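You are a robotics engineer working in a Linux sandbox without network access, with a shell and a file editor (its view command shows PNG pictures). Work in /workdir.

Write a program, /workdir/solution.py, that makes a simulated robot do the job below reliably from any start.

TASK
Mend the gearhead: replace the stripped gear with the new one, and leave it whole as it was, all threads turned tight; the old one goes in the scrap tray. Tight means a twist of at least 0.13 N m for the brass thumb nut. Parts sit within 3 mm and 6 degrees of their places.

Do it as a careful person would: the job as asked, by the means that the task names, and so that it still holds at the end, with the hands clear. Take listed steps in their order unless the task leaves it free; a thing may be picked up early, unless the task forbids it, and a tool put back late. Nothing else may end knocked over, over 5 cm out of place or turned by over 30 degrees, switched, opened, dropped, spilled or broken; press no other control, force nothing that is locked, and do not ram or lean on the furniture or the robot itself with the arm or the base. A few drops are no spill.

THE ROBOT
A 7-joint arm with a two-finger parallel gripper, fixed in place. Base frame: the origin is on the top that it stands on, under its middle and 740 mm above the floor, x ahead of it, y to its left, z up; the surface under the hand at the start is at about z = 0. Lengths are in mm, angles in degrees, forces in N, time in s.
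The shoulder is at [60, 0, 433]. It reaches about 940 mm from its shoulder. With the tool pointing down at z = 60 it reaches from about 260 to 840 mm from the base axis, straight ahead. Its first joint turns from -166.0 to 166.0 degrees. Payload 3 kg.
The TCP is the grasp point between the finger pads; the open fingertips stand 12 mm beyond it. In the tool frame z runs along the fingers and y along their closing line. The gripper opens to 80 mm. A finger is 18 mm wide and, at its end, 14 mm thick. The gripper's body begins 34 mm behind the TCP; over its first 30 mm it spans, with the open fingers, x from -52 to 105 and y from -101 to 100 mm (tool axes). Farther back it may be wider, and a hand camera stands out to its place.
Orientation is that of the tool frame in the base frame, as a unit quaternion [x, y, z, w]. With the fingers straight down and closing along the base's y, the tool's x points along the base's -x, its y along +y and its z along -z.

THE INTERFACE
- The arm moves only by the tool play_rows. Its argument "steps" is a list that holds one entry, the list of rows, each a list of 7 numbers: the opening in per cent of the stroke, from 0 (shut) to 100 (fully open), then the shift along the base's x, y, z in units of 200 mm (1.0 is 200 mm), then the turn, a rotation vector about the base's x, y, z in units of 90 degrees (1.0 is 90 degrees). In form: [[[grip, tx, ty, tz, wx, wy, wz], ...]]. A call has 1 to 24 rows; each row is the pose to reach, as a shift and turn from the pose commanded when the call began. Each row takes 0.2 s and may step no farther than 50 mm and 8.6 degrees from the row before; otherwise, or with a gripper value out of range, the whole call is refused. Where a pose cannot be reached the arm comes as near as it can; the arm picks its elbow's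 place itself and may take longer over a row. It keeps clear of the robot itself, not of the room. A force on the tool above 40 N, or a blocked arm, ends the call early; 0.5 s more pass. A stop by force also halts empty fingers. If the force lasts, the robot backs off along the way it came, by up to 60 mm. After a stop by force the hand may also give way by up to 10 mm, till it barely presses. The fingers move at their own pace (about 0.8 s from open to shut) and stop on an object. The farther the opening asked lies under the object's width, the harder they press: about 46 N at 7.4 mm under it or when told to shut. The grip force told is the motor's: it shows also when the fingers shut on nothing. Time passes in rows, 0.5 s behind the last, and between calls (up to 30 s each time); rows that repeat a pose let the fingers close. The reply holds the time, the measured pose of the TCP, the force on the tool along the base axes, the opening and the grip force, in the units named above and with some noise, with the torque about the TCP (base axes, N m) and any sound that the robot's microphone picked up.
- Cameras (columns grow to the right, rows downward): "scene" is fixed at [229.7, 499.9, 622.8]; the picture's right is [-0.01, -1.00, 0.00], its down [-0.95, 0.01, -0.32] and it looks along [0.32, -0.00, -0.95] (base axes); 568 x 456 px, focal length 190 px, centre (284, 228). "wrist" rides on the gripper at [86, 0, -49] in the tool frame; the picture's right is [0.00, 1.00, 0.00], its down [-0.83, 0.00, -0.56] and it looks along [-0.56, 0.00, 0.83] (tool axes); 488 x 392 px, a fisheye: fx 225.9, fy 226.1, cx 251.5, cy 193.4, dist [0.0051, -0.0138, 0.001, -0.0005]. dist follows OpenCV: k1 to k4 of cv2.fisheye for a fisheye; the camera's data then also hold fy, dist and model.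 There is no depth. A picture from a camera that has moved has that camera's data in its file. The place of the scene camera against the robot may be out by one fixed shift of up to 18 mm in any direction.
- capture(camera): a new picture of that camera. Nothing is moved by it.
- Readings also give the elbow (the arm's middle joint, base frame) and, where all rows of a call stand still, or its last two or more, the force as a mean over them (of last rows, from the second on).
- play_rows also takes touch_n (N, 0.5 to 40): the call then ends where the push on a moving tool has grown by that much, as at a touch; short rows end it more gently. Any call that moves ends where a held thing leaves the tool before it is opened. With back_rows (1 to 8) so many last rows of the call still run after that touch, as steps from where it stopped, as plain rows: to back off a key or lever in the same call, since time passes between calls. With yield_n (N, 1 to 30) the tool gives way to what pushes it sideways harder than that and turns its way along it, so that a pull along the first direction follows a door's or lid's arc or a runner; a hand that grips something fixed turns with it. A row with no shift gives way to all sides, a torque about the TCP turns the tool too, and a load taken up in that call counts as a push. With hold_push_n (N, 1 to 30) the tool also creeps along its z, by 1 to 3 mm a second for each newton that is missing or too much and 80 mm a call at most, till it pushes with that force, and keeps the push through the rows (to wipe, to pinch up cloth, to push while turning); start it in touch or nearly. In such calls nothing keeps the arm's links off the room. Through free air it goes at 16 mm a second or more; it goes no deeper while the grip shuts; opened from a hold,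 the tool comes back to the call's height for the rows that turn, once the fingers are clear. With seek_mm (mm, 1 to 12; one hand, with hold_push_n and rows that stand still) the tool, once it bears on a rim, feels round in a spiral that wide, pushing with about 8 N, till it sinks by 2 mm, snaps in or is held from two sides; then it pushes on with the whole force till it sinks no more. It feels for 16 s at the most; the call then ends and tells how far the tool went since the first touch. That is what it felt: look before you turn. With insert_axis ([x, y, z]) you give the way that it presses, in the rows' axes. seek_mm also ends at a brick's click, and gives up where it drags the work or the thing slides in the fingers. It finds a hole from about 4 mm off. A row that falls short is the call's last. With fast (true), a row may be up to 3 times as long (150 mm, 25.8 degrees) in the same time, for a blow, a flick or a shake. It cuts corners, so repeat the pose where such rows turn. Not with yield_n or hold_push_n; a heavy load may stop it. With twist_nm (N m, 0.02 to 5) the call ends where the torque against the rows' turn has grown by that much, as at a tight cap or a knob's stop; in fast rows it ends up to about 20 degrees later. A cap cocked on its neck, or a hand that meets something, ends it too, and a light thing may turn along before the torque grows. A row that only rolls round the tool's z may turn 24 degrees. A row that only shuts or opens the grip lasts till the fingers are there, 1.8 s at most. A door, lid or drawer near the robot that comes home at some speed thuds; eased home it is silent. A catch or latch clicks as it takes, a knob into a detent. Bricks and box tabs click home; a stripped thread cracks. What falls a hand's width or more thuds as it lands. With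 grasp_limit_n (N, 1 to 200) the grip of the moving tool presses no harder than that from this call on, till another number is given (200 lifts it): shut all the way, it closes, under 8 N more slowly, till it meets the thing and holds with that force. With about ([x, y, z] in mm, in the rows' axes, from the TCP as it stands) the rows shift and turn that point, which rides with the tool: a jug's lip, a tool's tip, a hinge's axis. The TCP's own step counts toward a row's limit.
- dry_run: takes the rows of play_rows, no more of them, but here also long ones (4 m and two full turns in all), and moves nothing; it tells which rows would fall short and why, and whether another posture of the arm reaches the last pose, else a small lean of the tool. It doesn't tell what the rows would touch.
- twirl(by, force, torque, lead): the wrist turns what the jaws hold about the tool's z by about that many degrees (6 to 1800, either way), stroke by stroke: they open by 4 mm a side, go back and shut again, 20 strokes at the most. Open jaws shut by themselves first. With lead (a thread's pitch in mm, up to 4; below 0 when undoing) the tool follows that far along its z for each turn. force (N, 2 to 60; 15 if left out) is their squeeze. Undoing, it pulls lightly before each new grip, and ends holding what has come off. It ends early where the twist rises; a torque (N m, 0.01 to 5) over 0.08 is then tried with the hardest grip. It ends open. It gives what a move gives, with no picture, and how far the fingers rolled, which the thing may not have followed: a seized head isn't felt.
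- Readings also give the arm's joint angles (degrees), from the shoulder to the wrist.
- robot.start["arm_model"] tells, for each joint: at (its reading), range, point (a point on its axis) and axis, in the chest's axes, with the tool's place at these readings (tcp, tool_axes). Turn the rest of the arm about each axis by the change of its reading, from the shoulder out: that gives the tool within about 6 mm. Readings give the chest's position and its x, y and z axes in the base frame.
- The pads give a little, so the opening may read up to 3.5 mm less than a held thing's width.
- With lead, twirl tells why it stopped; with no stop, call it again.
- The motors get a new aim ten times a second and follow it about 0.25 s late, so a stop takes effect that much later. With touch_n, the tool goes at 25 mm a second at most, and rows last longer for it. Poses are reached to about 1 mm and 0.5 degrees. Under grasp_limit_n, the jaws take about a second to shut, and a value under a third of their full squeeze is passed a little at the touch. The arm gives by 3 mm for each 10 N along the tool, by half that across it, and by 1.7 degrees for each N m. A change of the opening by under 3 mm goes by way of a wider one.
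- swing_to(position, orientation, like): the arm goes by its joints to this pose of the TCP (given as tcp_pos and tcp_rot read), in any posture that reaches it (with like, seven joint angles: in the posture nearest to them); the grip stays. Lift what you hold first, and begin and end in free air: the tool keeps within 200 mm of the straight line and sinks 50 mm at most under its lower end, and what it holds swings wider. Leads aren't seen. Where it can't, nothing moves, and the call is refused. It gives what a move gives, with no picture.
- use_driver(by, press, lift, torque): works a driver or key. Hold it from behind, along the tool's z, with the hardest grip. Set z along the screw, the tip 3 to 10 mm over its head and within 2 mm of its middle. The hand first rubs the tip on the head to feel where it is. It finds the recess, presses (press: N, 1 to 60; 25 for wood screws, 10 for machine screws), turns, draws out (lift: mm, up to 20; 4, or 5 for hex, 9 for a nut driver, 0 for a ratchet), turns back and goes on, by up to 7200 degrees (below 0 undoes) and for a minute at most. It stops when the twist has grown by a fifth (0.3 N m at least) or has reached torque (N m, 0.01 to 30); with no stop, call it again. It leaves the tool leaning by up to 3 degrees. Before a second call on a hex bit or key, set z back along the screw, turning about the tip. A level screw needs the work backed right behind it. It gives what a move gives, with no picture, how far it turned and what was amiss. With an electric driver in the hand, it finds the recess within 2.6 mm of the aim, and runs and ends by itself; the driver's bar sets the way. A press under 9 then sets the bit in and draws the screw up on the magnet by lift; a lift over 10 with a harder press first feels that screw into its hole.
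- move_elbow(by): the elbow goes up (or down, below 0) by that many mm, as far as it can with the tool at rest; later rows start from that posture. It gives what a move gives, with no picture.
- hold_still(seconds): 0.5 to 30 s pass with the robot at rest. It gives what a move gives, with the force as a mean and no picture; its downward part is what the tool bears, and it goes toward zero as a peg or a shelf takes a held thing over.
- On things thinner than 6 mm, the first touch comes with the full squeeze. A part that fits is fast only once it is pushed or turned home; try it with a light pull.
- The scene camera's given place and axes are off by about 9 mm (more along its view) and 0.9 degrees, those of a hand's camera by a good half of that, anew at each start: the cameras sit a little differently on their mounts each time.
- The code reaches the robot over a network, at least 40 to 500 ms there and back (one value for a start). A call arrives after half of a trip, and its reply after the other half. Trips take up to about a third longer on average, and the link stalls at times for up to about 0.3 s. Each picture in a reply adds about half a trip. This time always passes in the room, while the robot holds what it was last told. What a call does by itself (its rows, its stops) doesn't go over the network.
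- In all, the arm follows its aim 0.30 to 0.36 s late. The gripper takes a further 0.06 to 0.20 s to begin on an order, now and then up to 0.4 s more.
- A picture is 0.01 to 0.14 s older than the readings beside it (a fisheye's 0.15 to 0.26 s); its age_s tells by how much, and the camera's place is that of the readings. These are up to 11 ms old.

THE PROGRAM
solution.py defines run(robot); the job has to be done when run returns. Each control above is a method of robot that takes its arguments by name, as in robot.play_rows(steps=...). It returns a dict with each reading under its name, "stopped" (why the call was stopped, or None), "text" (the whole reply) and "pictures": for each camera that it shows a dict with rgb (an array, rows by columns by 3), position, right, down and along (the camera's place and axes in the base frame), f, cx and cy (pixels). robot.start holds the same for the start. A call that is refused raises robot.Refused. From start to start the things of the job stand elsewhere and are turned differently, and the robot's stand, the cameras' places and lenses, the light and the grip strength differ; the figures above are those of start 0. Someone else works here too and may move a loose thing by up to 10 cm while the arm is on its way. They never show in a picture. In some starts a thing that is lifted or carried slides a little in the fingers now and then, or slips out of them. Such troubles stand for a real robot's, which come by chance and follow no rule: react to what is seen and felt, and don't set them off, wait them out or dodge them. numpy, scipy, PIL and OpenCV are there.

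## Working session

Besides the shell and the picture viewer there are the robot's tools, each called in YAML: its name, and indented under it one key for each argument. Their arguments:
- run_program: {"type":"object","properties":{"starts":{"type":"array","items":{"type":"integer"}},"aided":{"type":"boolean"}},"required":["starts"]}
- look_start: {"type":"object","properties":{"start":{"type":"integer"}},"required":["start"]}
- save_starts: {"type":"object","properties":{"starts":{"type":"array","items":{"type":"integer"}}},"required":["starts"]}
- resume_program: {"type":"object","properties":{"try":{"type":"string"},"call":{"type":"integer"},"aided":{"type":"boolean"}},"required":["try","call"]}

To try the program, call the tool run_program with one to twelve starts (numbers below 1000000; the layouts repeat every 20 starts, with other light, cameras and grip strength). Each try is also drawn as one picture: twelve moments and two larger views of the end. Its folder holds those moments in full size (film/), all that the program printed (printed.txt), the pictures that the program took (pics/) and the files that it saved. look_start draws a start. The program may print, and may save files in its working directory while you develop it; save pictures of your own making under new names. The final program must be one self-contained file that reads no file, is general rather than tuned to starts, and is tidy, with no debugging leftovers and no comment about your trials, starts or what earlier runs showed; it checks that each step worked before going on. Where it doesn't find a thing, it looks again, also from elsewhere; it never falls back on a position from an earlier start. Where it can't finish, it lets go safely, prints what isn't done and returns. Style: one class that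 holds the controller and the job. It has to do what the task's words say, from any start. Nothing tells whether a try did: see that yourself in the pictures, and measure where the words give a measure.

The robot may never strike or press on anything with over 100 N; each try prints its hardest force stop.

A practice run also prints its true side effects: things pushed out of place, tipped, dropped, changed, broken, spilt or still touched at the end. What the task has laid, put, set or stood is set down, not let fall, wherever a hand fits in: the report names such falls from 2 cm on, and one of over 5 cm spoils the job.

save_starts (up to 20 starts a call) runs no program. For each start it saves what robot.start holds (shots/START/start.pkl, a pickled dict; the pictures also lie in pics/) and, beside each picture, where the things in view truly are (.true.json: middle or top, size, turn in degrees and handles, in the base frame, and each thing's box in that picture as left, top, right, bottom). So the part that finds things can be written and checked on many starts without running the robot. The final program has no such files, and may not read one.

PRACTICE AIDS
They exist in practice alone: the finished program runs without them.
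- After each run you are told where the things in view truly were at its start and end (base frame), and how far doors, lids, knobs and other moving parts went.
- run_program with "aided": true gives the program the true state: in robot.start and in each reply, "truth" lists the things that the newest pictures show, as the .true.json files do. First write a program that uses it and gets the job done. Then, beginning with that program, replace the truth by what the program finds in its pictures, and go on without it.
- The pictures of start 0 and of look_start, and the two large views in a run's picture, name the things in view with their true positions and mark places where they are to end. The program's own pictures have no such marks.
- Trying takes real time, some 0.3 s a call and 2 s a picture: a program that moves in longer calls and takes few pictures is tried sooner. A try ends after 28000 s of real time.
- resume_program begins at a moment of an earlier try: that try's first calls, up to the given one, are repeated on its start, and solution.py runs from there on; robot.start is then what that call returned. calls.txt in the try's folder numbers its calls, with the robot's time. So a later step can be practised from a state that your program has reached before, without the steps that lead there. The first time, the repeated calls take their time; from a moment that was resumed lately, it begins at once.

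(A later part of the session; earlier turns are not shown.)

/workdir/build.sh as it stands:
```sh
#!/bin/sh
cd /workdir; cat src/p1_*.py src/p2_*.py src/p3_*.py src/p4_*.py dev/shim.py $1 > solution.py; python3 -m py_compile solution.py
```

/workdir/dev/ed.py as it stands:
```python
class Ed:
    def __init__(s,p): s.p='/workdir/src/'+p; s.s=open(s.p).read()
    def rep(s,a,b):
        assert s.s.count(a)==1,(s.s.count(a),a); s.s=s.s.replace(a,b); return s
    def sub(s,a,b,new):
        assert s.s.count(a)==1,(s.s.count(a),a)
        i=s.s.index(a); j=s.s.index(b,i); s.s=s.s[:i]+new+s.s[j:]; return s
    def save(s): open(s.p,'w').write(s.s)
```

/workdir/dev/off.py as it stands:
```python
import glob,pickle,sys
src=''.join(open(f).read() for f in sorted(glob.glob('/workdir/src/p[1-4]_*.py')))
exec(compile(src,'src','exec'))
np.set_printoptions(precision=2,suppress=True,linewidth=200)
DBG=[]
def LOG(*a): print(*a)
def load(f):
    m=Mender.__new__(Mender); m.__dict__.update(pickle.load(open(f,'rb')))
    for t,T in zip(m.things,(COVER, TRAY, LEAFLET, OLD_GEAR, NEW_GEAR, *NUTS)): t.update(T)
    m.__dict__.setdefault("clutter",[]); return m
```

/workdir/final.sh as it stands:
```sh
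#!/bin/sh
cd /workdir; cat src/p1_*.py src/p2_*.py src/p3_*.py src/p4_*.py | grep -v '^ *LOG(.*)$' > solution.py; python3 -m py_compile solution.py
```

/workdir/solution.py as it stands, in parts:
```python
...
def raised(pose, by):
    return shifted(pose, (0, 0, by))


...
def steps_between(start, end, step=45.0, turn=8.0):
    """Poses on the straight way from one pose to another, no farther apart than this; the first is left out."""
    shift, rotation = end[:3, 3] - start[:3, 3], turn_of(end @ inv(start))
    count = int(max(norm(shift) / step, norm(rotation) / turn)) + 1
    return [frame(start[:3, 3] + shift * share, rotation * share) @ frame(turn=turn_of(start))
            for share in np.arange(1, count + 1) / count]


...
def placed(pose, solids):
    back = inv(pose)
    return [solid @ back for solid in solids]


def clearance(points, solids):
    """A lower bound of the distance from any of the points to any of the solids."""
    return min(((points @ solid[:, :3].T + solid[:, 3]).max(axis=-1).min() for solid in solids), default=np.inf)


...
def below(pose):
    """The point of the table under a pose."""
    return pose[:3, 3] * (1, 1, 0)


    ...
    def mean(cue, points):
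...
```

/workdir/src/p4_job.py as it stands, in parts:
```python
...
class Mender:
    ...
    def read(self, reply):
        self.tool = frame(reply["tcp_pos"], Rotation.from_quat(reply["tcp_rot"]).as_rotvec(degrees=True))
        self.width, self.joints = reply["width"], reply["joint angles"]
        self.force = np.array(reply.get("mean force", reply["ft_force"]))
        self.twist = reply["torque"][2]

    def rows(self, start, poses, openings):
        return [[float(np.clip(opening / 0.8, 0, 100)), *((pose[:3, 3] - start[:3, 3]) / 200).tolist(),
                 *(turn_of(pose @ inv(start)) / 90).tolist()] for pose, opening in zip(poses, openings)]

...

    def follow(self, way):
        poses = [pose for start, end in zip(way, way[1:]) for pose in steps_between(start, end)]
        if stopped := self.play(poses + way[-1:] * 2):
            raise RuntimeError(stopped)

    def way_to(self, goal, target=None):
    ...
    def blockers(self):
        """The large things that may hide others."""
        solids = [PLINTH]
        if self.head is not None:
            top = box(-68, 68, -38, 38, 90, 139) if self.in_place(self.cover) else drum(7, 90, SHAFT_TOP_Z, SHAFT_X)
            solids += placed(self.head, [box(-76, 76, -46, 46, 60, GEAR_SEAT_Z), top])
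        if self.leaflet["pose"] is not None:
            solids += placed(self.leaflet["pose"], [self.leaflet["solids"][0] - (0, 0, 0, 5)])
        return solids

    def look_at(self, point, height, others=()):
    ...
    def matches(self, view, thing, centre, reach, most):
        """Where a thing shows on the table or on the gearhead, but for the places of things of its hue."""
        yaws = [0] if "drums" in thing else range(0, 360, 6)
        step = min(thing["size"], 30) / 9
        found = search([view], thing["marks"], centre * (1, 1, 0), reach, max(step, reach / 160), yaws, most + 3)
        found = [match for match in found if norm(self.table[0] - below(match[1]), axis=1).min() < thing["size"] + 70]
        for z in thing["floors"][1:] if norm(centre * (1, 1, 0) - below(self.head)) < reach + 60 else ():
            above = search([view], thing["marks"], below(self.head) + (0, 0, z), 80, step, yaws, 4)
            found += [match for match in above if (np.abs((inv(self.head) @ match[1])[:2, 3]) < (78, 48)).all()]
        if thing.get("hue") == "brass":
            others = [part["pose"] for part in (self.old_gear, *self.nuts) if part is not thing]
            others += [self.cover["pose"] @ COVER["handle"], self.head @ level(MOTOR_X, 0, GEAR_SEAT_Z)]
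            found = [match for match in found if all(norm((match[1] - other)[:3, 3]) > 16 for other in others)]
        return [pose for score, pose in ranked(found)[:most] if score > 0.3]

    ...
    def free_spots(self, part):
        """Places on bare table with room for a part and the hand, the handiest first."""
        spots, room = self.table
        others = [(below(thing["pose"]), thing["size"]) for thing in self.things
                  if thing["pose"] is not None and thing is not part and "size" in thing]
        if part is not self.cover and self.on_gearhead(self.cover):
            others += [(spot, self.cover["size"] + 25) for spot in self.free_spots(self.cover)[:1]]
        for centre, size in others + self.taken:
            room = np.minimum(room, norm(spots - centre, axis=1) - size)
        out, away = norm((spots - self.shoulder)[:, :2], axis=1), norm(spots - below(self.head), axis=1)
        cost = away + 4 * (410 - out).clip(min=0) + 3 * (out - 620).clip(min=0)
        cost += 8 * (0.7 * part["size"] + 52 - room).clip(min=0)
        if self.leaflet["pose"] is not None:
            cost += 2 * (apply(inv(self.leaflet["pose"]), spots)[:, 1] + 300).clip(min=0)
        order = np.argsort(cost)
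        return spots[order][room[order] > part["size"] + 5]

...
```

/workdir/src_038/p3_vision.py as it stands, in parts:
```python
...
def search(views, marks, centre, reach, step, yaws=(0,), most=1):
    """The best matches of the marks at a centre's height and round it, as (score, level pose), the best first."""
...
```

run_program:
  starts: [244,245,246,247,248,249,250,251,252,253,254,255]

```text
start 244: the program ran to its end; ended at 644 s after 282 calls; force stops 0; side effects: none; picture: runs/041_start244/film.png
truly, at the start (base frame, mm): steel output gear middle [320.0, 407.0, 134.0], turned -90.0 degrees; new gear middle [267.0, 262.0, 17.0], turned 131.0 degrees; gearhead cover middle [320.0, 430.0, 130.0], turned -90.0 degrees; brass thumb nut middle [347.0, 486.0, 153.0], turned -90.0 degrees; brass thumb nut middle [293.0, 374.0, 153.0], turned -90.0 degrees; scrap tray top [360.0, 680.0, 4.0], turned -90.0 degrees; leaflet middle [537.0, 348.0, 133.0], turned -93.0 degrees; dirty worm wheel middle [220.0, 110.0, 14.0], turned -77.0 degrees
truly, at the end (base frame, mm): steel output gear middle [319.0, 406.0, 134.0], turned -90.0 degrees; gearhead cover middle [320.0, 431.0, 130.0], turned -90.0 degrees; brass thumb nut middle [347.0, 486.0, 153.0], turned 56.0 degrees; brass thumb nut middle [293.0, 374.0, 153.0], turned -19.0 degrees; stripped gear middle [368.0, 683.0, 21.0], turned -30.0 degrees; scrap tray top [360.0, 680.0, 4.0], turned -90.0 degrees; gearhead case middle [320.0, 430.0, 83.0], turned -90.0 degrees; leaflet middle [537.0, 348.0, 133.0], turned -93.0 degrees; dirty worm wheel middle [220.0, 110.0, 14.0], turned -77.0 degrees; mounting block middle [140.0, 570.0, 10.0], turned -77.0 degrees
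A thumb nut is tight at 0.30 N m.
A thumb nut is tight at 0.26 N m.
The gearhead is mended.
sim 644 s, real 1186 s, cpu 24

start 245: the program ran to its end; ended at 609 s after 282 calls; force stops 0; side effects: none; picture: runs/041_start245/film.png
truly, at the start (base frame, mm): steel output gear middle [320.0, 357.0, 134.0], turned -90.0 degrees; new gear middle [140.0, 403.0, 17.0], turned -42.0 degrees; gearhead cover middle [320.0, 380.0, 130.0], turned -90.0 degrees; brass thumb nut middle [347.0, 436.0, 153.0], turned -90.0 degrees; brass thumb nut middle [293.0, 324.0, 153.0], turned -90.0 degrees; scrap tray top [360.0, 630.0, 4.0], turned -90.0 degrees; gearhead case middle [320.0, 380.0, 83.0], turned -90.0 degrees; leaflet middle [580.0, 427.0, 133.0], turned -90.0 degrees
truly, at the end (base frame, mm): steel output gear middle [319.0, 356.0, 134.0], turned -90.0 degrees; gearhead cover middle [320.0, 379.0, 130.0], turned -90.0 degrees; brass thumb nut middle [347.0, 436.0, 153.0], turned -18.0 degrees; brass thumb nut middle [293.0, 324.0, 153.0], turned 151.0 degrees; stripped gear middle [360.0, 627.0, 21.0], turned -30.0 degrees; scrap tray top [360.0, 630.0, 4.0], turned -90.0 degrees; gearhead case middle [320.0, 380.0, 83.0], turned -90.0 degrees; leaflet middle [580.0, 427.0, 133.0], turned -90.0 degrees; dirty worm wheel middle [220.0, 60.0, 14.0], turned -77.0 degrees; mounting block middle [140.0, 520.0, 10.0], turned -77.0 degrees
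A thumb nut is tight at 0.24 N m.
A thumb nut is tight at 0.26 N m.
The gearhead is mended.
sim 609 s, real 1136 s, cpu 23

start 246: the program ran to its end; ended at 794 s after 356 calls; force stops 0; side effects: none; picture: runs/041_start246/film.png
truly, at the start (base frame, mm): steel output gear middle [320.0, 457.0, 134.0], turned -90.0 degrees; new gear middle [399.0, 318.0, 18.0], turned -73.0 degrees; gearhead cover middle [320.0, 480.0, 130.0], turned -90.0 degrees; brass thumb nut middle [347.0, 536.0, 153.0], turned -90.0 degrees; brass thumb nut middle [293.0, 424.0, 153.0], turned -90.0 degrees; scrap tray top [360.0, 730.0, 4.0], turned -90.0 degrees; mounting block middle [140.0, 620.0, 10.0], turned -77.0 degrees
truly, at the end (base frame, mm): steel output gear middle [320.0, 456.0, 134.0], turned -90.0 degrees; gearhead cover middle [320.0, 479.0, 130.0], turned -89.0 degrees; brass thumb nut middle [347.0, 536.0, 153.0], turned -10.0 degrees; brass thumb nut middle [293.0, 424.0, 153.0], turned 103.0 degrees; stripped gear middle [343.0, 732.0, 21.0], turned -19.0 degrees; scrap tray top [360.0, 730.0, 4.0], turned -90.0 degrees; gearhead case middle [320.0, 480.0, 83.0], turned -90.0 degrees; leaflet middle [576.0, 426.0, 133.0], turned -88.0 degrees; dirty worm wheel middle [220.0, 160.0, 14.0], turned -77.0 degrees; mounting block middle [140.0, 620.0, 10.0], turned -77.0 degrees
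Trying to take off the first thumb nut: the thumb nut has left the fingers.
Trying to put the stripped gear in the scrap tray: the stripped gear has left the fingers.
Trying to put the cover back: the cover has left the fingers.
A thumb nut is tight at 0.31 N m.
A thumb nut is tight at 0.29 N m.
The gearhead is mended.
sim 794 s, real 1438 s, cpu 37

start 247: the program ran to its end; ended at 712 s after 286 calls; force stops 0; side effects: none; picture: runs/041_start247/film.png
truly, at the start (base frame, mm): steel output gear middle [220.0, 457.0, 134.0], turned -90.0 degrees; new gear middle [332.0, 577.0, 17.0], turned -176.0 degrees; gearhead cover middle [220.0, 480.0, 130.0], turned -90.0 degrees; brass thumb nut middle [247.0, 536.0, 153.0], turned -90.0 degrees; brass thumb nut middle [193.0, 424.0, 153.0], turned -90.0 degrees; scrap tray top [260.0, 730.0, 4.0], turned -90.0 degrees; mounting block middle [40.0, 620.0, 10.0], turned -77.0 degrees; gearhead case middle [220.0, 480.0, 83.0], turned -90.0 degrees
truly, at the end (base frame, mm): steel output gear middle [220.0, 456.0, 134.0], turned -90.0 degrees; gearhead cover middle [221.0, 479.0, 130.0], turned -90.0 degrees; brass thumb nut middle [247.0, 536.0, 153.0], turned 109.0 degrees; brass thumb nut middle [193.0, 424.0, 153.0], turned 31.0 degrees; stripped gear middle [246.0, 729.0, 21.0], turned 16.0 degrees; scrap tray top [260.0, 730.0, 4.0], turned -90.0 degrees; gearhead case middle [220.0, 480.0, 83.0], turned -90.0 degrees; leaflet middle [483.0, 473.0, 133.0], turned -89.0 degrees; dirty worm wheel middle [120.0, 160.0, 14.0], turned -77.0 degrees; mounting block middle [40.0, 620.0, 10.0], turned -77.0 degrees
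A thumb nut is tight at 0.24 N m.
A thumb nut is tight at 0.28 N m.
The gearhead is mended.
sim 712 s, real 1337 s, cpu 23

start 248: the program ran to its end; ended at 685 s after 270 calls; force stops 0; side effects: none; picture: runs/041_start248/film.png
truly, at the start (base frame, mm): steel output gear middle [478.0, 26.0, 134.0], turned -135.0 degrees; new gear middle [395.0, 160.0, 17.0], turned 84.0 degrees; gearhead cover middle [495.0, 43.0, 130.0], turned -135.0 degrees; brass thumb nut middle [554.0, 63.0, 153.0], turned -135.0 degrees; brass thumb nut middle [436.0, 22.0, 153.0], turned -135.0 degrees; scrap tray top [700.0, 191.0, 4.0], turned -135.0 degrees; mounting block middle [467.0, 269.0, 10.0], turned -122.0 degrees; gearhead case middle [495.0, 43.0, 83.0], turned -135.0 degrees
truly, at the end (base frame, mm): steel output gear middle [478.0, 26.0, 134.0], turned -135.0 degrees; gearhead cover middle [495.0, 43.0, 130.0], turned -135.0 degrees; brass thumb nut middle [553.0, 63.0, 153.0], turned -170.0 degrees; brass thumb nut middle [436.0, 22.0, 153.0], turned 45.0 degrees; stripped gear middle [703.0, 189.0, 21.0], turned 165.0 degrees; scrap tray top [700.0, 191.0, 4.0], turned -135.0 degrees; gearhead case middle [495.0, 43.0, 83.0], turned -135.0 degrees; leaflet middle [642.0, -120.0, 133.0], turned -135.0 degrees; dirty worm wheel middle [198.0, -113.0, 14.0], turned -122.0 degrees; mounting block middle [467.0, 269.0, 10.0], turned -122.0 degrees
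A thumb nut is tight at 0.27 N m.
A thumb nut is tight at 0.29 N m.
The gearhead is mended.
sim 685 s, real 1234 s, cpu 23

start 249: the program ran to its end; ended at 592 s after 258 calls; force stops 0; side effects: none; picture: runs/041_start249/film.png
truly, at the start (base frame, mm): steel output gear middle [270.0, 457.0, 134.0], turned -90.0 degrees; new gear middle [379.0, 404.0, 17.0], turned -127.0 degrees; gearhead cover middle [270.0, 480.0, 130.0], turned -90.0 degrees; brass thumb nut middle [297.0, 536.0, 153.0], turned -90.0 degrees; brass thumb nut middle [243.0, 424.0, 153.0], turned -90.0 degrees; scrap tray top [310.0, 730.0, 4.0], turned -90.0 degrees; gearhead case middle [270.0, 480.0, 83.0], turned -90.0 degrees; dirty worm wheel middle [170.0, 160.0, 14.0], turned -77.0 degrees; leaflet middle [534.0, 492.0, 133.0], turned -90.0 degrees
truly, at the end (base frame, mm): steel output gear middle [270.0, 456.0, 134.0], turned -90.0 degrees; gearhead cover middle [270.0, 479.0, 130.0], turned -90.0 degrees; brass thumb nut middle [297.0, 536.0, 153.0], turned -12.0 degrees; brass thumb nut middle [243.0, 424.0, 153.0], turned 52.0 degrees; stripped gear middle [310.0, 709.0, 21.0], turned -75.0 degrees; scrap tray top [310.0, 730.0, 4.0], turned -90.0 degrees; gearhead case middle [270.0, 480.0, 83.0], turned -90.0 degrees; leaflet middle [534.0, 492.0, 133.0], turned -90.0 degrees; dirty worm wheel middle [170.0, 160.0, 14.0], turned -77.0 degrees; mounting block middle [90.0, 620.0, 10.0], turned -77.0 degrees
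Trying to take off the second thumb nut: the thumb nut has left the fingers.
A thumb nut is tight at 0.25 N m.
A thumb nut is tight at 0.27 N m.
The gearhead is mended.
sim 592 s, real 1080 s, cpu 23

start 250: the program ran to its end; ended at 684 s after 308 calls; force stops 0; side effects: none; picture: runs/041_start250/film.png
truly, at the start (base frame, mm): steel output gear middle [270.0, 407.0, 134.0], turned -90.0 degrees; new gear middle [263.0, 153.0, 17.0], turned -99.0 degrees; gearhead cover middle [270.0, 430.0, 130.0], turned -90.0 degrees; brass thumb nut middle [297.0, 486.0, 153.0], turned -90.0 degrees; brass thumb nut middle [243.0, 374.0, 153.0], turned -90.0 degrees; scrap tray top [310.0, 680.0, 4.0], turned -90.0 degrees; leaflet middle [525.0, 367.0, 133.0], turned -91.0 degrees; gearhead case middle [270.0, 430.0, 83.0], turned -90.0 degrees
truly, at the end (base frame, mm): steel output gear middle [269.0, 406.0, 134.0], turned -90.0 degrees; gearhead cover middle [269.0, 429.0, 130.0], turned -90.0 degrees; brass thumb nut middle [297.0, 486.0, 153.0], turned -50.0 degrees; brass thumb nut middle [243.0, 374.0, 153.0], turned 23.0 degrees; stripped gear middle [310.0, 678.0, 21.0], turned -150.0 degrees; scrap tray top [310.0, 680.0, 4.0], turned -90.0 degrees; gearhead case middle [270.0, 430.0, 83.0], turned -90.0 degrees; leaflet middle [525.0, 367.0, 133.0], turned -91.0 degrees; dirty worm wheel middle [170.0, 110.0, 14.0], turned -77.0 degrees; mounting block middle [90.0, 570.0, 10.0], turned -77.0 degrees
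Trying to put the cover back: the cover has left the fingers.
A thumb nut is tight at 0.26 N m.
Trying to tighten the second thumb nut: the thumb nut is not where it was.
A thumb nut is tight at 0.29 N m.
The gearhead is mended.
sim 684 s, real 1297 s, cpu 31

start 251: the program ran to its end; ended at 655 s after 278 calls; force stops 0; side effects: none; picture: runs/041_start251/film.png
truly, at the start (base frame, mm): steel output gear middle [514.0, 132.0, 134.0], turned -135.0 degrees; new gear middle [430.0, 278.0, 17.0], turned 101.0 degrees; gearhead cover middle [530.0, 148.0, 130.0], turned -135.0 degrees; brass thumb nut middle [589.0, 169.0, 153.0], turned -135.0 degrees; brass thumb nut middle [472.0, 128.0, 153.0], turned -135.0 degrees; scrap tray top [735.0, 297.0, 4.0], turned -135.0 degrees; leaflet middle [646.0, -36.0, 133.0], turned -137.0 degrees; gearhead case middle [530.0, 148.0, 83.0], turned -135.0 degrees
truly, at the end (base frame, mm): steel output gear middle [514.0, 131.0, 134.0], turned -135.0 degrees; gearhead cover middle [530.0, 148.0, 130.0], turned -135.0 degrees; brass thumb nut middle [589.0, 168.0, 153.0], turned 89.0 degrees; brass thumb nut middle [471.0, 128.0, 153.0], turned -20.0 degrees; stripped gear middle [738.0, 295.0, 21.0], turned -60.0 degrees; scrap tray top [735.0, 297.0, 4.0], turned -135.0 degrees; gearhead case middle [530.0, 148.0, 83.0], turned -135.0 degrees; leaflet middle [646.0, -36.0, 133.0], turned -137.0 degrees; dirty worm wheel middle [233.0, -7.0, 14.0], turned -122.0 degrees; mounting block middle [502.0, 375.0, 10.0], turned -122.0 degrees
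Trying to fit the new gear: the new gear is not where it was.
A thumb nut is tight at 0.24 N m.
A thumb nut is tight at 0.26 N m.
The gearhead is mended.
sim 655 s, real 1212 s, cpu 25

start 252: the program ran to its end; ended at 589 s after 261 calls; force stops 0; side effects: none; picture: runs/041_start252/film.png
truly, at the start (base frame, mm): steel output gear middle [270.0, 457.0, 134.0], turned -90.0 degrees; new gear middle [396.0, 356.0, 17.0], turned -122.0 degrees; gearhead cover middle [270.0, 480.0, 130.0], turned -90.0 degrees; brass thumb nut middle [297.0, 536.0, 153.0], turned -90.0 degrees; brass thumb nut middle [243.0, 424.0, 153.0], turned -90.0 degrees; scrap tray top [310.0, 730.0, 4.0], turned -90.0 degrees; gearhead case middle [270.0, 480.0, 83.0], turned -90.0 degrees; leaflet middle [539.0, 480.0, 133.0], turned -90.0 degrees; mounting block middle [90.0, 620.0, 10.0], turned -77.0 degrees; scrap tray middle [310.0, 730.0, 20.0], turned -90.0 degrees
truly, at the end (base frame, mm): steel output gear middle [270.0, 457.0, 134.0], turned -90.0 degrees; gearhead cover middle [270.0, 480.0, 130.0], turned -90.0 degrees; brass thumb nut middle [297.0, 536.0, 153.0], turned -79.0 degrees; brass thumb nut middle [243.0, 424.0, 153.0], turned 7.0 degrees; stripped gear middle [297.0, 710.0, 21.0], turned 0.0 degrees; scrap tray top [310.0, 730.0, 4.0], turned -90.0 degrees; gearhead case middle [270.0, 480.0, 83.0], turned -90.0 degrees; dirty worm wheel middle [170.0, 160.0, 14.0], turned -77.0 degrees; leaflet middle [539.0, 480.0, 133.0], turned -90.0 degrees; mounting block middle [90.0, 620.0, 10.0], turned -77.0 degrees
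A thumb nut is tight at 0.26 N m.
A thumb nut is tight at 0.33 N m.
The gearhead is mended.
sim 589 s, real 1178 s, cpu 24

start 253: the program ran to its end; ended at 1812 s after 935 calls; force stops 0; side effects: rw gear on the floor; picture: runs/041_start253/film.png
truly, at the start (base frame, mm): steel output gear middle [478.0, 26.0, 134.0], turned -135.0 degrees; new gear middle [267.0, -51.0, 17.0], turned 20.0 degrees; gearhead cover middle [495.0, 43.0, 130.0], turned -135.0 degrees; brass thumb nut middle [554.0, 63.0, 153.0], turned -135.0 degrees; brass thumb nut middle [436.0, 22.0, 153.0], turned -135.0 degrees; scrap tray top [700.0, 191.0, 4.0], turned -135.0 degrees; mounting block middle [467.0, 269.0, 10.0], turned -122.0 degrees; gearhead case middle [495.0, 43.0, 83.0], turned -135.0 degrees
truly, at the end (base frame, mm): steel output gear middle [479.0, 26.0, 134.0], turned -135.0 degrees; gearhead cover middle [330.0, 311.0, 24.0], turned -90.0 degrees; brass thumb nut middle [434.0, 162.0, 12.0], turned -81.0 degrees; brass thumb nut middle [367.0, 108.0, 10.0], turned 59.0 degrees; stripped gear middle [702.0, 189.0, 21.0], turned -75.0 degrees; scrap tray top [700.0, 191.0, 4.0], turned -135.0 degrees; leaflet middle [574.0, -200.0, 133.0], turned -124.0 degrees; gearhead case middle [496.0, 42.0, 83.0], turned -135.0 degrees; dirty worm wheel middle [198.0, -113.0, 14.0], turned -122.0 degrees
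Trying to take off the second thumb nut: the thumb nut has left the fingers.
Trying to fit the new gear: the new gear has left the fingers.
Trying to fit the new gear: the new gear lies where the hand cannot take it.
Trying to fit the new gear: the new gear is not where it was.
Trying to fit the new gear: the new gear is not to be seen.
Trying to fit the new gear: the new gear is not to be seen.
Trying to fit the new gear: the new gear lies where the hand cannot take it.
Trying to fit the new gear: the new gear lies where the hand cannot take it.
Trying to fit the new gear: the new gear is not to be seen.
Trying to fit the new gear: the new gear is not to be seen.
Not done: fit the new gear; put the cover back; tighten the first thumb nut; tighten the second thumb nut
sim 1812 s, real 2750 s, cpu 397

start 254: the program ran to its end; ended at 654 s after 285 calls; force stops 0; side effects: none; picture: runs/041_start254/film.png
truly, at the start (base frame, mm): steel output gear middle [170.0, 457.0, 134.0], turned -90.0 degrees; new gear middle [325.0, 229.0, 17.0], turned -131.0 degrees; gearhead cover middle [170.0, 480.0, 130.0], turned -90.0 degrees; brass thumb nut middle [197.0, 536.0, 153.0], turned -90.0 degrees; brass thumb nut middle [143.0, 424.0, 153.0], turned -90.0 degrees; scrap tray top [210.0, 730.0, 4.0], turned -90.0 degrees; leaflet middle [402.0, 546.0, 133.0], turned -88.0 degrees
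truly, at the end (base frame, mm): steel output gear middle [170.0, 456.0, 134.0], turned -90.0 degrees; gearhead cover middle [170.0, 479.0, 130.0], turned -91.0 degrees; brass thumb nut middle [197.0, 536.0, 153.0], turned 106.0 degrees; brass thumb nut middle [143.0, 424.0, 153.0], turned 49.0 degrees; stripped gear middle [210.0, 733.0, 21.0], turned -45.0 degrees; scrap tray top [210.0, 730.0, 4.0], turned -90.0 degrees; gearhead case middle [170.0, 480.0, 83.0], turned -90.0 degrees; leaflet middle [402.0, 546.0, 133.0], turned -88.0 degrees; dirty worm wheel middle [70.0, 160.0, 14.0], turned -77.0 degrees; mounting block middle [-10.0, 620.0, 10.0], turned -77.0 degrees
A thumb nut is tight at 0.34 N m.
A thumb nut is tight at 0.28 N m.
The gearhead is mended.
sim 654 s, real 1263 s, cpu 23

start 255: the program ran to its end; ended at 705 s after 291 calls; force stops 0; side effects: none; picture: runs/041_start255/film.png
truly, at the start (base frame, mm): steel output gear middle [270.0, 407.0, 134.0], turned -90.0 degrees; new gear middle [206.0, 258.0, 17.0], turned -13.0 degrees; gearhead cover middle [270.0, 430.0, 130.0], turned -90.0 degrees; brass thumb nut middle [297.0, 486.0, 153.0], turned -90.0 degrees; brass thumb nut middle [243.0, 374.0, 153.0], turned -90.0 degrees; scrap tray top [310.0, 680.0, 4.0], turned -90.0 degrees; gearhead case middle [270.0, 430.0, 83.0], turned -90.0 degrees; leaflet middle [511.0, 354.0, 133.0], turned -84.0 degrees; dirty worm wheel middle [170.0, 110.0, 14.0], turned -77.0 degrees
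truly, at the end (base frame, mm): steel output gear middle [270.0, 407.0, 134.0], turned -91.0 degrees; gearhead cover middle [269.0, 430.0, 130.0], turned -90.0 degrees; brass thumb nut middle [297.0, 486.0, 153.0], turned -79.0 degrees; brass thumb nut middle [243.0, 374.0, 153.0], turned 30.0 degrees; stripped gear middle [312.0, 680.0, 21.0], turned -150.0 degrees; scrap tray top [310.0, 680.0, 4.0], turned -90.0 degrees; gearhead case middle [270.0, 430.0, 83.0], turned -90.0 degrees; leaflet middle [511.0, 354.0, 133.0], turned -84.0 degrees; dirty worm wheel middle [170.0, 110.0, 14.0], turned -77.0 degrees; mounting block middle [90.0, 570.0, 10.0], turned -77.0 degrees
Trying to take off the cover: the cover has left the fingers.
A thumb nut is tight at 0.28 N m.
A thumb nut is tight at 0.26 N m.
The gearhead is mended.
sim 705 s, real 1303 s, cpu 26
```

```bash
cd /workdir; sed -n '/STEP fit the new gear/,$p' runs/041_start253/log.txt | grep -v "results\|at home" | awk '!/locate/ || $7>0.4' | cut -c1-150 | head -40; grep -n "sound\|heard" runs/041_start253/trace.txt | cut -c1-260 | head
```

```text
[123 299s p24] STEP fit the new gear
[128 310s p26] locate new gear 0.803 [268.19 -52.26   0.  ] 0.000
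[128 310s p26] stand_up (np.float64(-50.00000000000001), array([13.41, 11.25,  0.  ])) 44.400 -17.500 30.911
[130 315s p27] sighting new gear 0.738 [268.44 -51.88   0.  ] [0.25 0.38 0.  ]
[138 332s p28] TROUBLE the new gear has left the fingers
[140 336s p28] STEP fit the new gear
[264 559s p85] locate new gear 0.586 [550.21 -68.14   5.9 ] 41.000
[264 559s p85] TROUBLE the new gear lies where the hand cannot take it
[265 566s p85] STEP fit the new gear
[280 591s p92] locate new gear 0.504 [350.41 344.28  35.  ] 0.000
[282 595s p93] sighting new gear 0.380 [347.41 334.03  35.  ] [ -3.   -10.25   0.  ]
[282 595s p93] TROUBLE the new gear is not where it was
[283 598s p93] STEP fit the new gear
[406 816s p153] TROUBLE the new gear is not to be seen
[407 820s p153] STEP fit the new gear
[448 896s p170] locate new gear 0.402 [641.82 152.03  22.2 ] 90.000
[554 1097s p217] TROUBLE the new gear is not to be seen
[555 1101s p217] STEP fit the new gear
[661 1305s p264] locate new gear 0.574 [ 505.11 -176.17   22.2 ] 90.000
[661 1305s p264] TROUBLE the new gear lies where the hand cannot take it
[662 1312s p264] STEP fit the new gear
[684 1352s p274] locate new gear 0.576 [ 511.82 -162.27   22.2 ] 90.000
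[684 1352s p274] TROUBLE the new gear lies where the hand cannot take it
[685 1359s p274] STEP fit the new gear
[738 1455s p298] locate new gear 0.425 [662.94 130.37  22.2 ] 90.000
[796 1556s p326] TROUBLE the new gear is not to be seen
[797 1558s p326] STEP fit the new gear
[830 1618s p340] locate new gear 0.401 [623.67 128.81   6.22] 42.000
[934 1807s p389] TROUBLE the new gear is not to be seen
71:69 play_ 14  t 208.1 [507.7, 114.6, 238.8] yaw 127.5 [-0.4  0.3] F [-1.5, 0.7, 0.4] Tz 0.02 w 0.0 32.8 j [18, 6, -4, 145, 0, 30, 67] stopped in row 8: the held thing left the tool; the commanded pose is now the measured one heard: thud
72:   newkeys {'stopped in row 8': 'the held thing left the tool; the commanded pose is now the measured one', 'heard': 'thud'}
142:138 play_ 24  t 331.7 [571.1, 339.8, 240.7] yaw -0.1 [-0.2 17.2] F [-0.2, 0.0, 0.2] Tz -0.02 w 4.4 0.1 j [11, 35, 24, 99, -5, 63, -145] stopped in row 24: the held thing left the tool; the commanded pose is now the measured on heard: thud, thud, thud, thud
```

View /workdir/runs/041_start253/film.png

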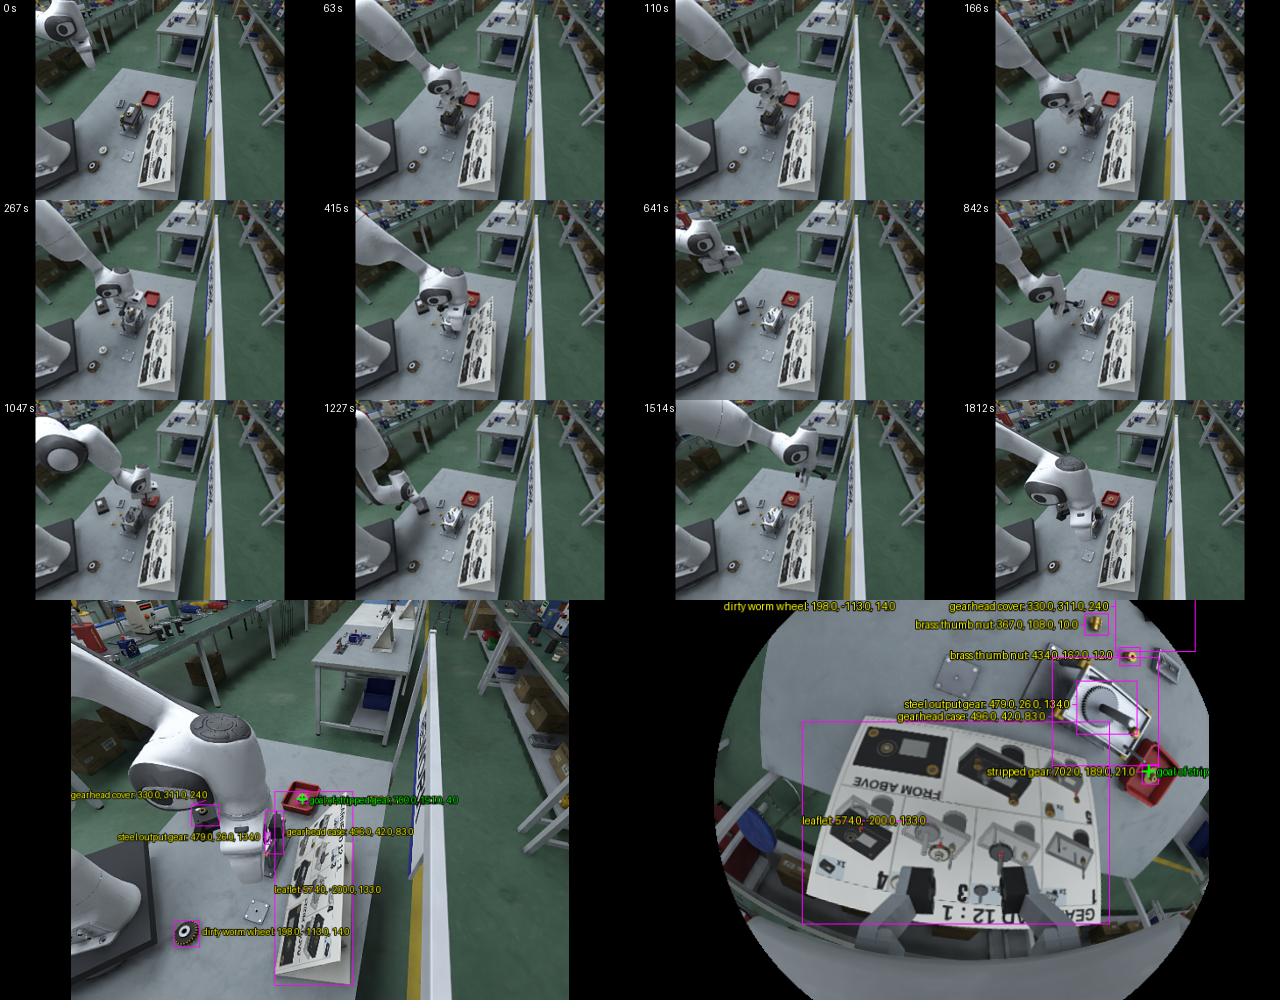

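```bash
cd /workdir && cat > dev/t34.py <<'E'
import glob,re,numpy as np
for r in sorted(glob.glob('runs/03[89]_*')+glob.glob('runs/04*')):
    try: log=open(r+'/log.txt').read().split('\n'); tr={int(l.split()[0]):l for l in open(r+'/trace.txt') if l[0].isdigit()}
    except Exception: continue
    for i,l in enumerate(log):
        if 'left the fingers' in l:
            n=int(l[1:].split()[0]); name=l.split('the ')[1].split(' has')[0]
            pos=lambda s:np.array(eval(re.search(r' t [\d.]+ (\[.*?\])',s).group(1)))
            p=pos(tr[n]); k=n-1
            while 'pic' in tr[k][:9]: k-=1
            q=pos(tr[k]); rows=re.search(r'in row (\d+)',tr[n])
            land=None
            for m in log[i+1:]:
                if 'STEP' in m and land: break
                g=re.search(r'locate '+name+r' ([\d.]+) \[(.*?)\] ([\d.]+)',m)
                if g and float(g.group(1))>0.5: land=(np.array(g.group(2).split(),float),g.group(3)); break
            print(r[5:],name[:9],'from',q.round(),'at',p.round(),'row',rows and rows.group(1),'thuds',tr[n].count('thud'),'->',land and (land[0].round().tolist(),round(float(land[1])),round(np.linalg.norm((land[0]-p)[:2]))))
E
python3 dev/t34.py
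```

```text
038_start203 thumb nut from [665.  40.  42.] at [650.  63. 240.] row 11 thuds 1 -> ([666.0, 39.0, 0.0], 0, 29)
038_start207 thumb nut from [194. 424. 202.] at [ 94. 514. 240.] row 8 thuds 1 -> ([131.0, 630.0, 0.0], 0, 121)
038_start210 new gear from [140. 366. 149.] at [-46. 430. 150.] row 14 thuds 1 -> ([-60.0, 538.0, 31.0], 138, 109)
038_start210 thumb nut from [-15. 536.  42.] at [116. 485. 146.] row 8 thuds 0 -> ([41.0, 592.0, 10.0], 90, 130)
038_start210 thumb nut from [ 17. 572.  54.] at [169. 583.  93.] row 21 thuds 0 -> ([143.0, 578.0, 10.0], 90, 27)
039_start226 thumb nut from [293. 424. 202.] at [ 35. 601. 239.] row 13 thuds 1 -> ([84.0, 547.0, 10.0], 90, 73)
039_start229 thumb nut from [243. 424. 183.] at [243. 423. 204.] row None thuds 0 -> ([286.0, 314.0, 10.0], 90, 117)
039_start229 new gear from [379. 402.  76.] at [284. 483. 241.] row 13 thuds 1 -> ([360.0, 424.0, 0.0], 0, 96)
039_start229 new gear from [-18. 553.  79.] at [165. 532. 175.] row 15 thuds 1 -> ([161.0, 535.0, 0.0], 0, 5)
040_start236 cover from [494. 319. 156.] at [493. 319. 202.] row None thuds 0 -> ([470.0, 320.0, 106.0], 0, 23)
040_start236 thumb nut from [665. 154.  42.] at [664. 155. 222.] row 9 thuds 0 -> ([666.0, 154.0, 0.0], 0, 2)
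040_start241 cover from [270. 408. 155.] at [270. 408. 201.] row None thuds 0 -> ([271.0, 431.0, 106.0], 0, 23)
040_start242 thumb nut from [ 529. -181.   22.] at [ 529. -180.   42.] row None thuds 0 -> ([527.0, -179.0, 0.0], 0, 2)
041_start246 thumb nut from [346. 535. 202.] at [295. 330. 241.] row 13 thuds 1 -> ([312.0, 118.0, 0.0], 0, 213)
041_start246 stripped  from [347. 725. 130.] at [346. 724.  83.] row 4 thuds 0 -> ([346.0, 734.0, 4.0], 0, 10)
041_start246 cover from [129. 430.  49.] at [129. 430.  76.] row 8 thuds 0 -> ([141.0, 449.0, 0.0], 0, 22)
041_start249 thumb nut from [243. 425. 203.] at [-16. 600. 239.] row 13 thuds 1 -> ([82.0, 561.0, 0.0], 0, 105)
041_start250 cover from [ 82. 416.  95.] at [128. 422. 244.] row 10 thuds 1 -> ([106.0, 417.0, -0.0], 0, 23)
041_start253 thumb nut from [438.  22. 200.] at [508. 115. 239.] row 8 thuds 1 -> ([378.0, 101.0, 10.0], 90, 130)
041_start253 new gear from [276. -59.  55.] at [571. 340. 241.] row 24 thuds 4 -> ([550.0, -68.0, 6.0], 41, 408)
041_start255 cover from [270. 407. 245.] at [228. 415. 282.] row 7 thuds 0 -> ([266.0, 400.0, 134.0], 48, 41)
```

```bash
cd /workdir && python3 - <<'E'
import sys; sys.path.insert(0,'dev')
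from ed import Ed
e=Ed('p4_job.py')
e.rep('''    def follow(self, way):
        poses = [pose for start, end in zip(way, way[1:]) for pose in steps_between(start, end)]
''','''    def follow(self, way):
        """Goes along a way through free air, more gently with a part in the hand."""
        step = 31 if self.held else 45
        poses = [pose for start, end in zip(way, way[1:]) for pose in steps_between(start, end, step)]
''')
e.rep('''        out, away = norm((spots - self.shoulder)[:, :2], axis=1), norm(spots - below(self.head), axis=1)
        cost = away + 4 *''','''        out = norm((spots - self.shoulder)[:, :2], axis=1)
        away = np.mean([norm(spots - below(pose), axis=1) for pose in (self.head, part["pose"])], axis=0)
        cost = away + 4 *''')
e.rep('''        for z in thing["floors"][1:] if''','''        if self.leaflet["pose"] is not None:
            leaflet = placed(self.leaflet["pose"], self.leaflet["solids"])
            found = [match for match in found if clearance(raised(match[1], 15)[:3, 3], leaflet) > 3]
        for z in thing["floors"][1:] if''')
e.save()
E
python3 - <<'E'
import sys; sys.path.insert(0,'/workdir/dev')
exec(open('/workdir/dev/off.py').read())
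for f in ('041_start253/state_123','038_start210/state_110','040_start239/state_%s'):
    if '%' in f: f=sorted(glob.glob('/workdir/runs/040_start239/state_*'),key=lambda f:int(f.split('_')[-1][:-4]))[5][14:-4]
    m=load('/workdir/runs/'+f+'.pkl'); print(f,m.new_gear['pose'][:2,3],m.free_spots(m.new_gear)[:3,:2].tolist())
m=load('/workdir/runs/041_start253/state_123.pkl')
lf=placed(m.leaflet['pose'],m.leaflet['solids'])
print([round(clearance(np.array(p),lf)) for p in ([550,-68,15.],[505,-176,15.],[268,-52,15.],[520,-50,15.])])
E
./final.sh; awk 'length>120' solution.py | wc -l; ./build.sh
```

```text
041_start253/state_123 [267.61 -49.94] [[570.6056771387267, 342.064869135364], [555.6056771387267, 357.064869135364], [540.6056771387267, 372.064869135364]]
038_start210/state_110 [261.83 153.23] [[-45.17029295301353, 399.232728799838], [-45.17029295301353, 414.232728799838], [-45.17029295301353, 429.232728799838]]
040_start239/state_109 [309.71 143.6 ] [[-60.285211671751426, 404.5954355580111], [-60.285211671751426, 419.5954355580111], [-60.285211671751426, 434.5954355580111]]
[5, -15, 215, 35]
0
```

```bash
cd /workdir && python3 - <<'E'
import sys; sys.path.insert(0,'dev')
from ed import Ed
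e=Ed('p4_job.py')
e.rep('''clearance(raised(match[1], 15)[:3, 3], leaflet) > 3]''','''clearance(raised(match[1], 15)[:3, 3], leaflet) > 4 * step]''')
e.save()
E
./final.sh; awk 'length>120' solution.py | wc -l; ./build.sh
```

```text
0
```

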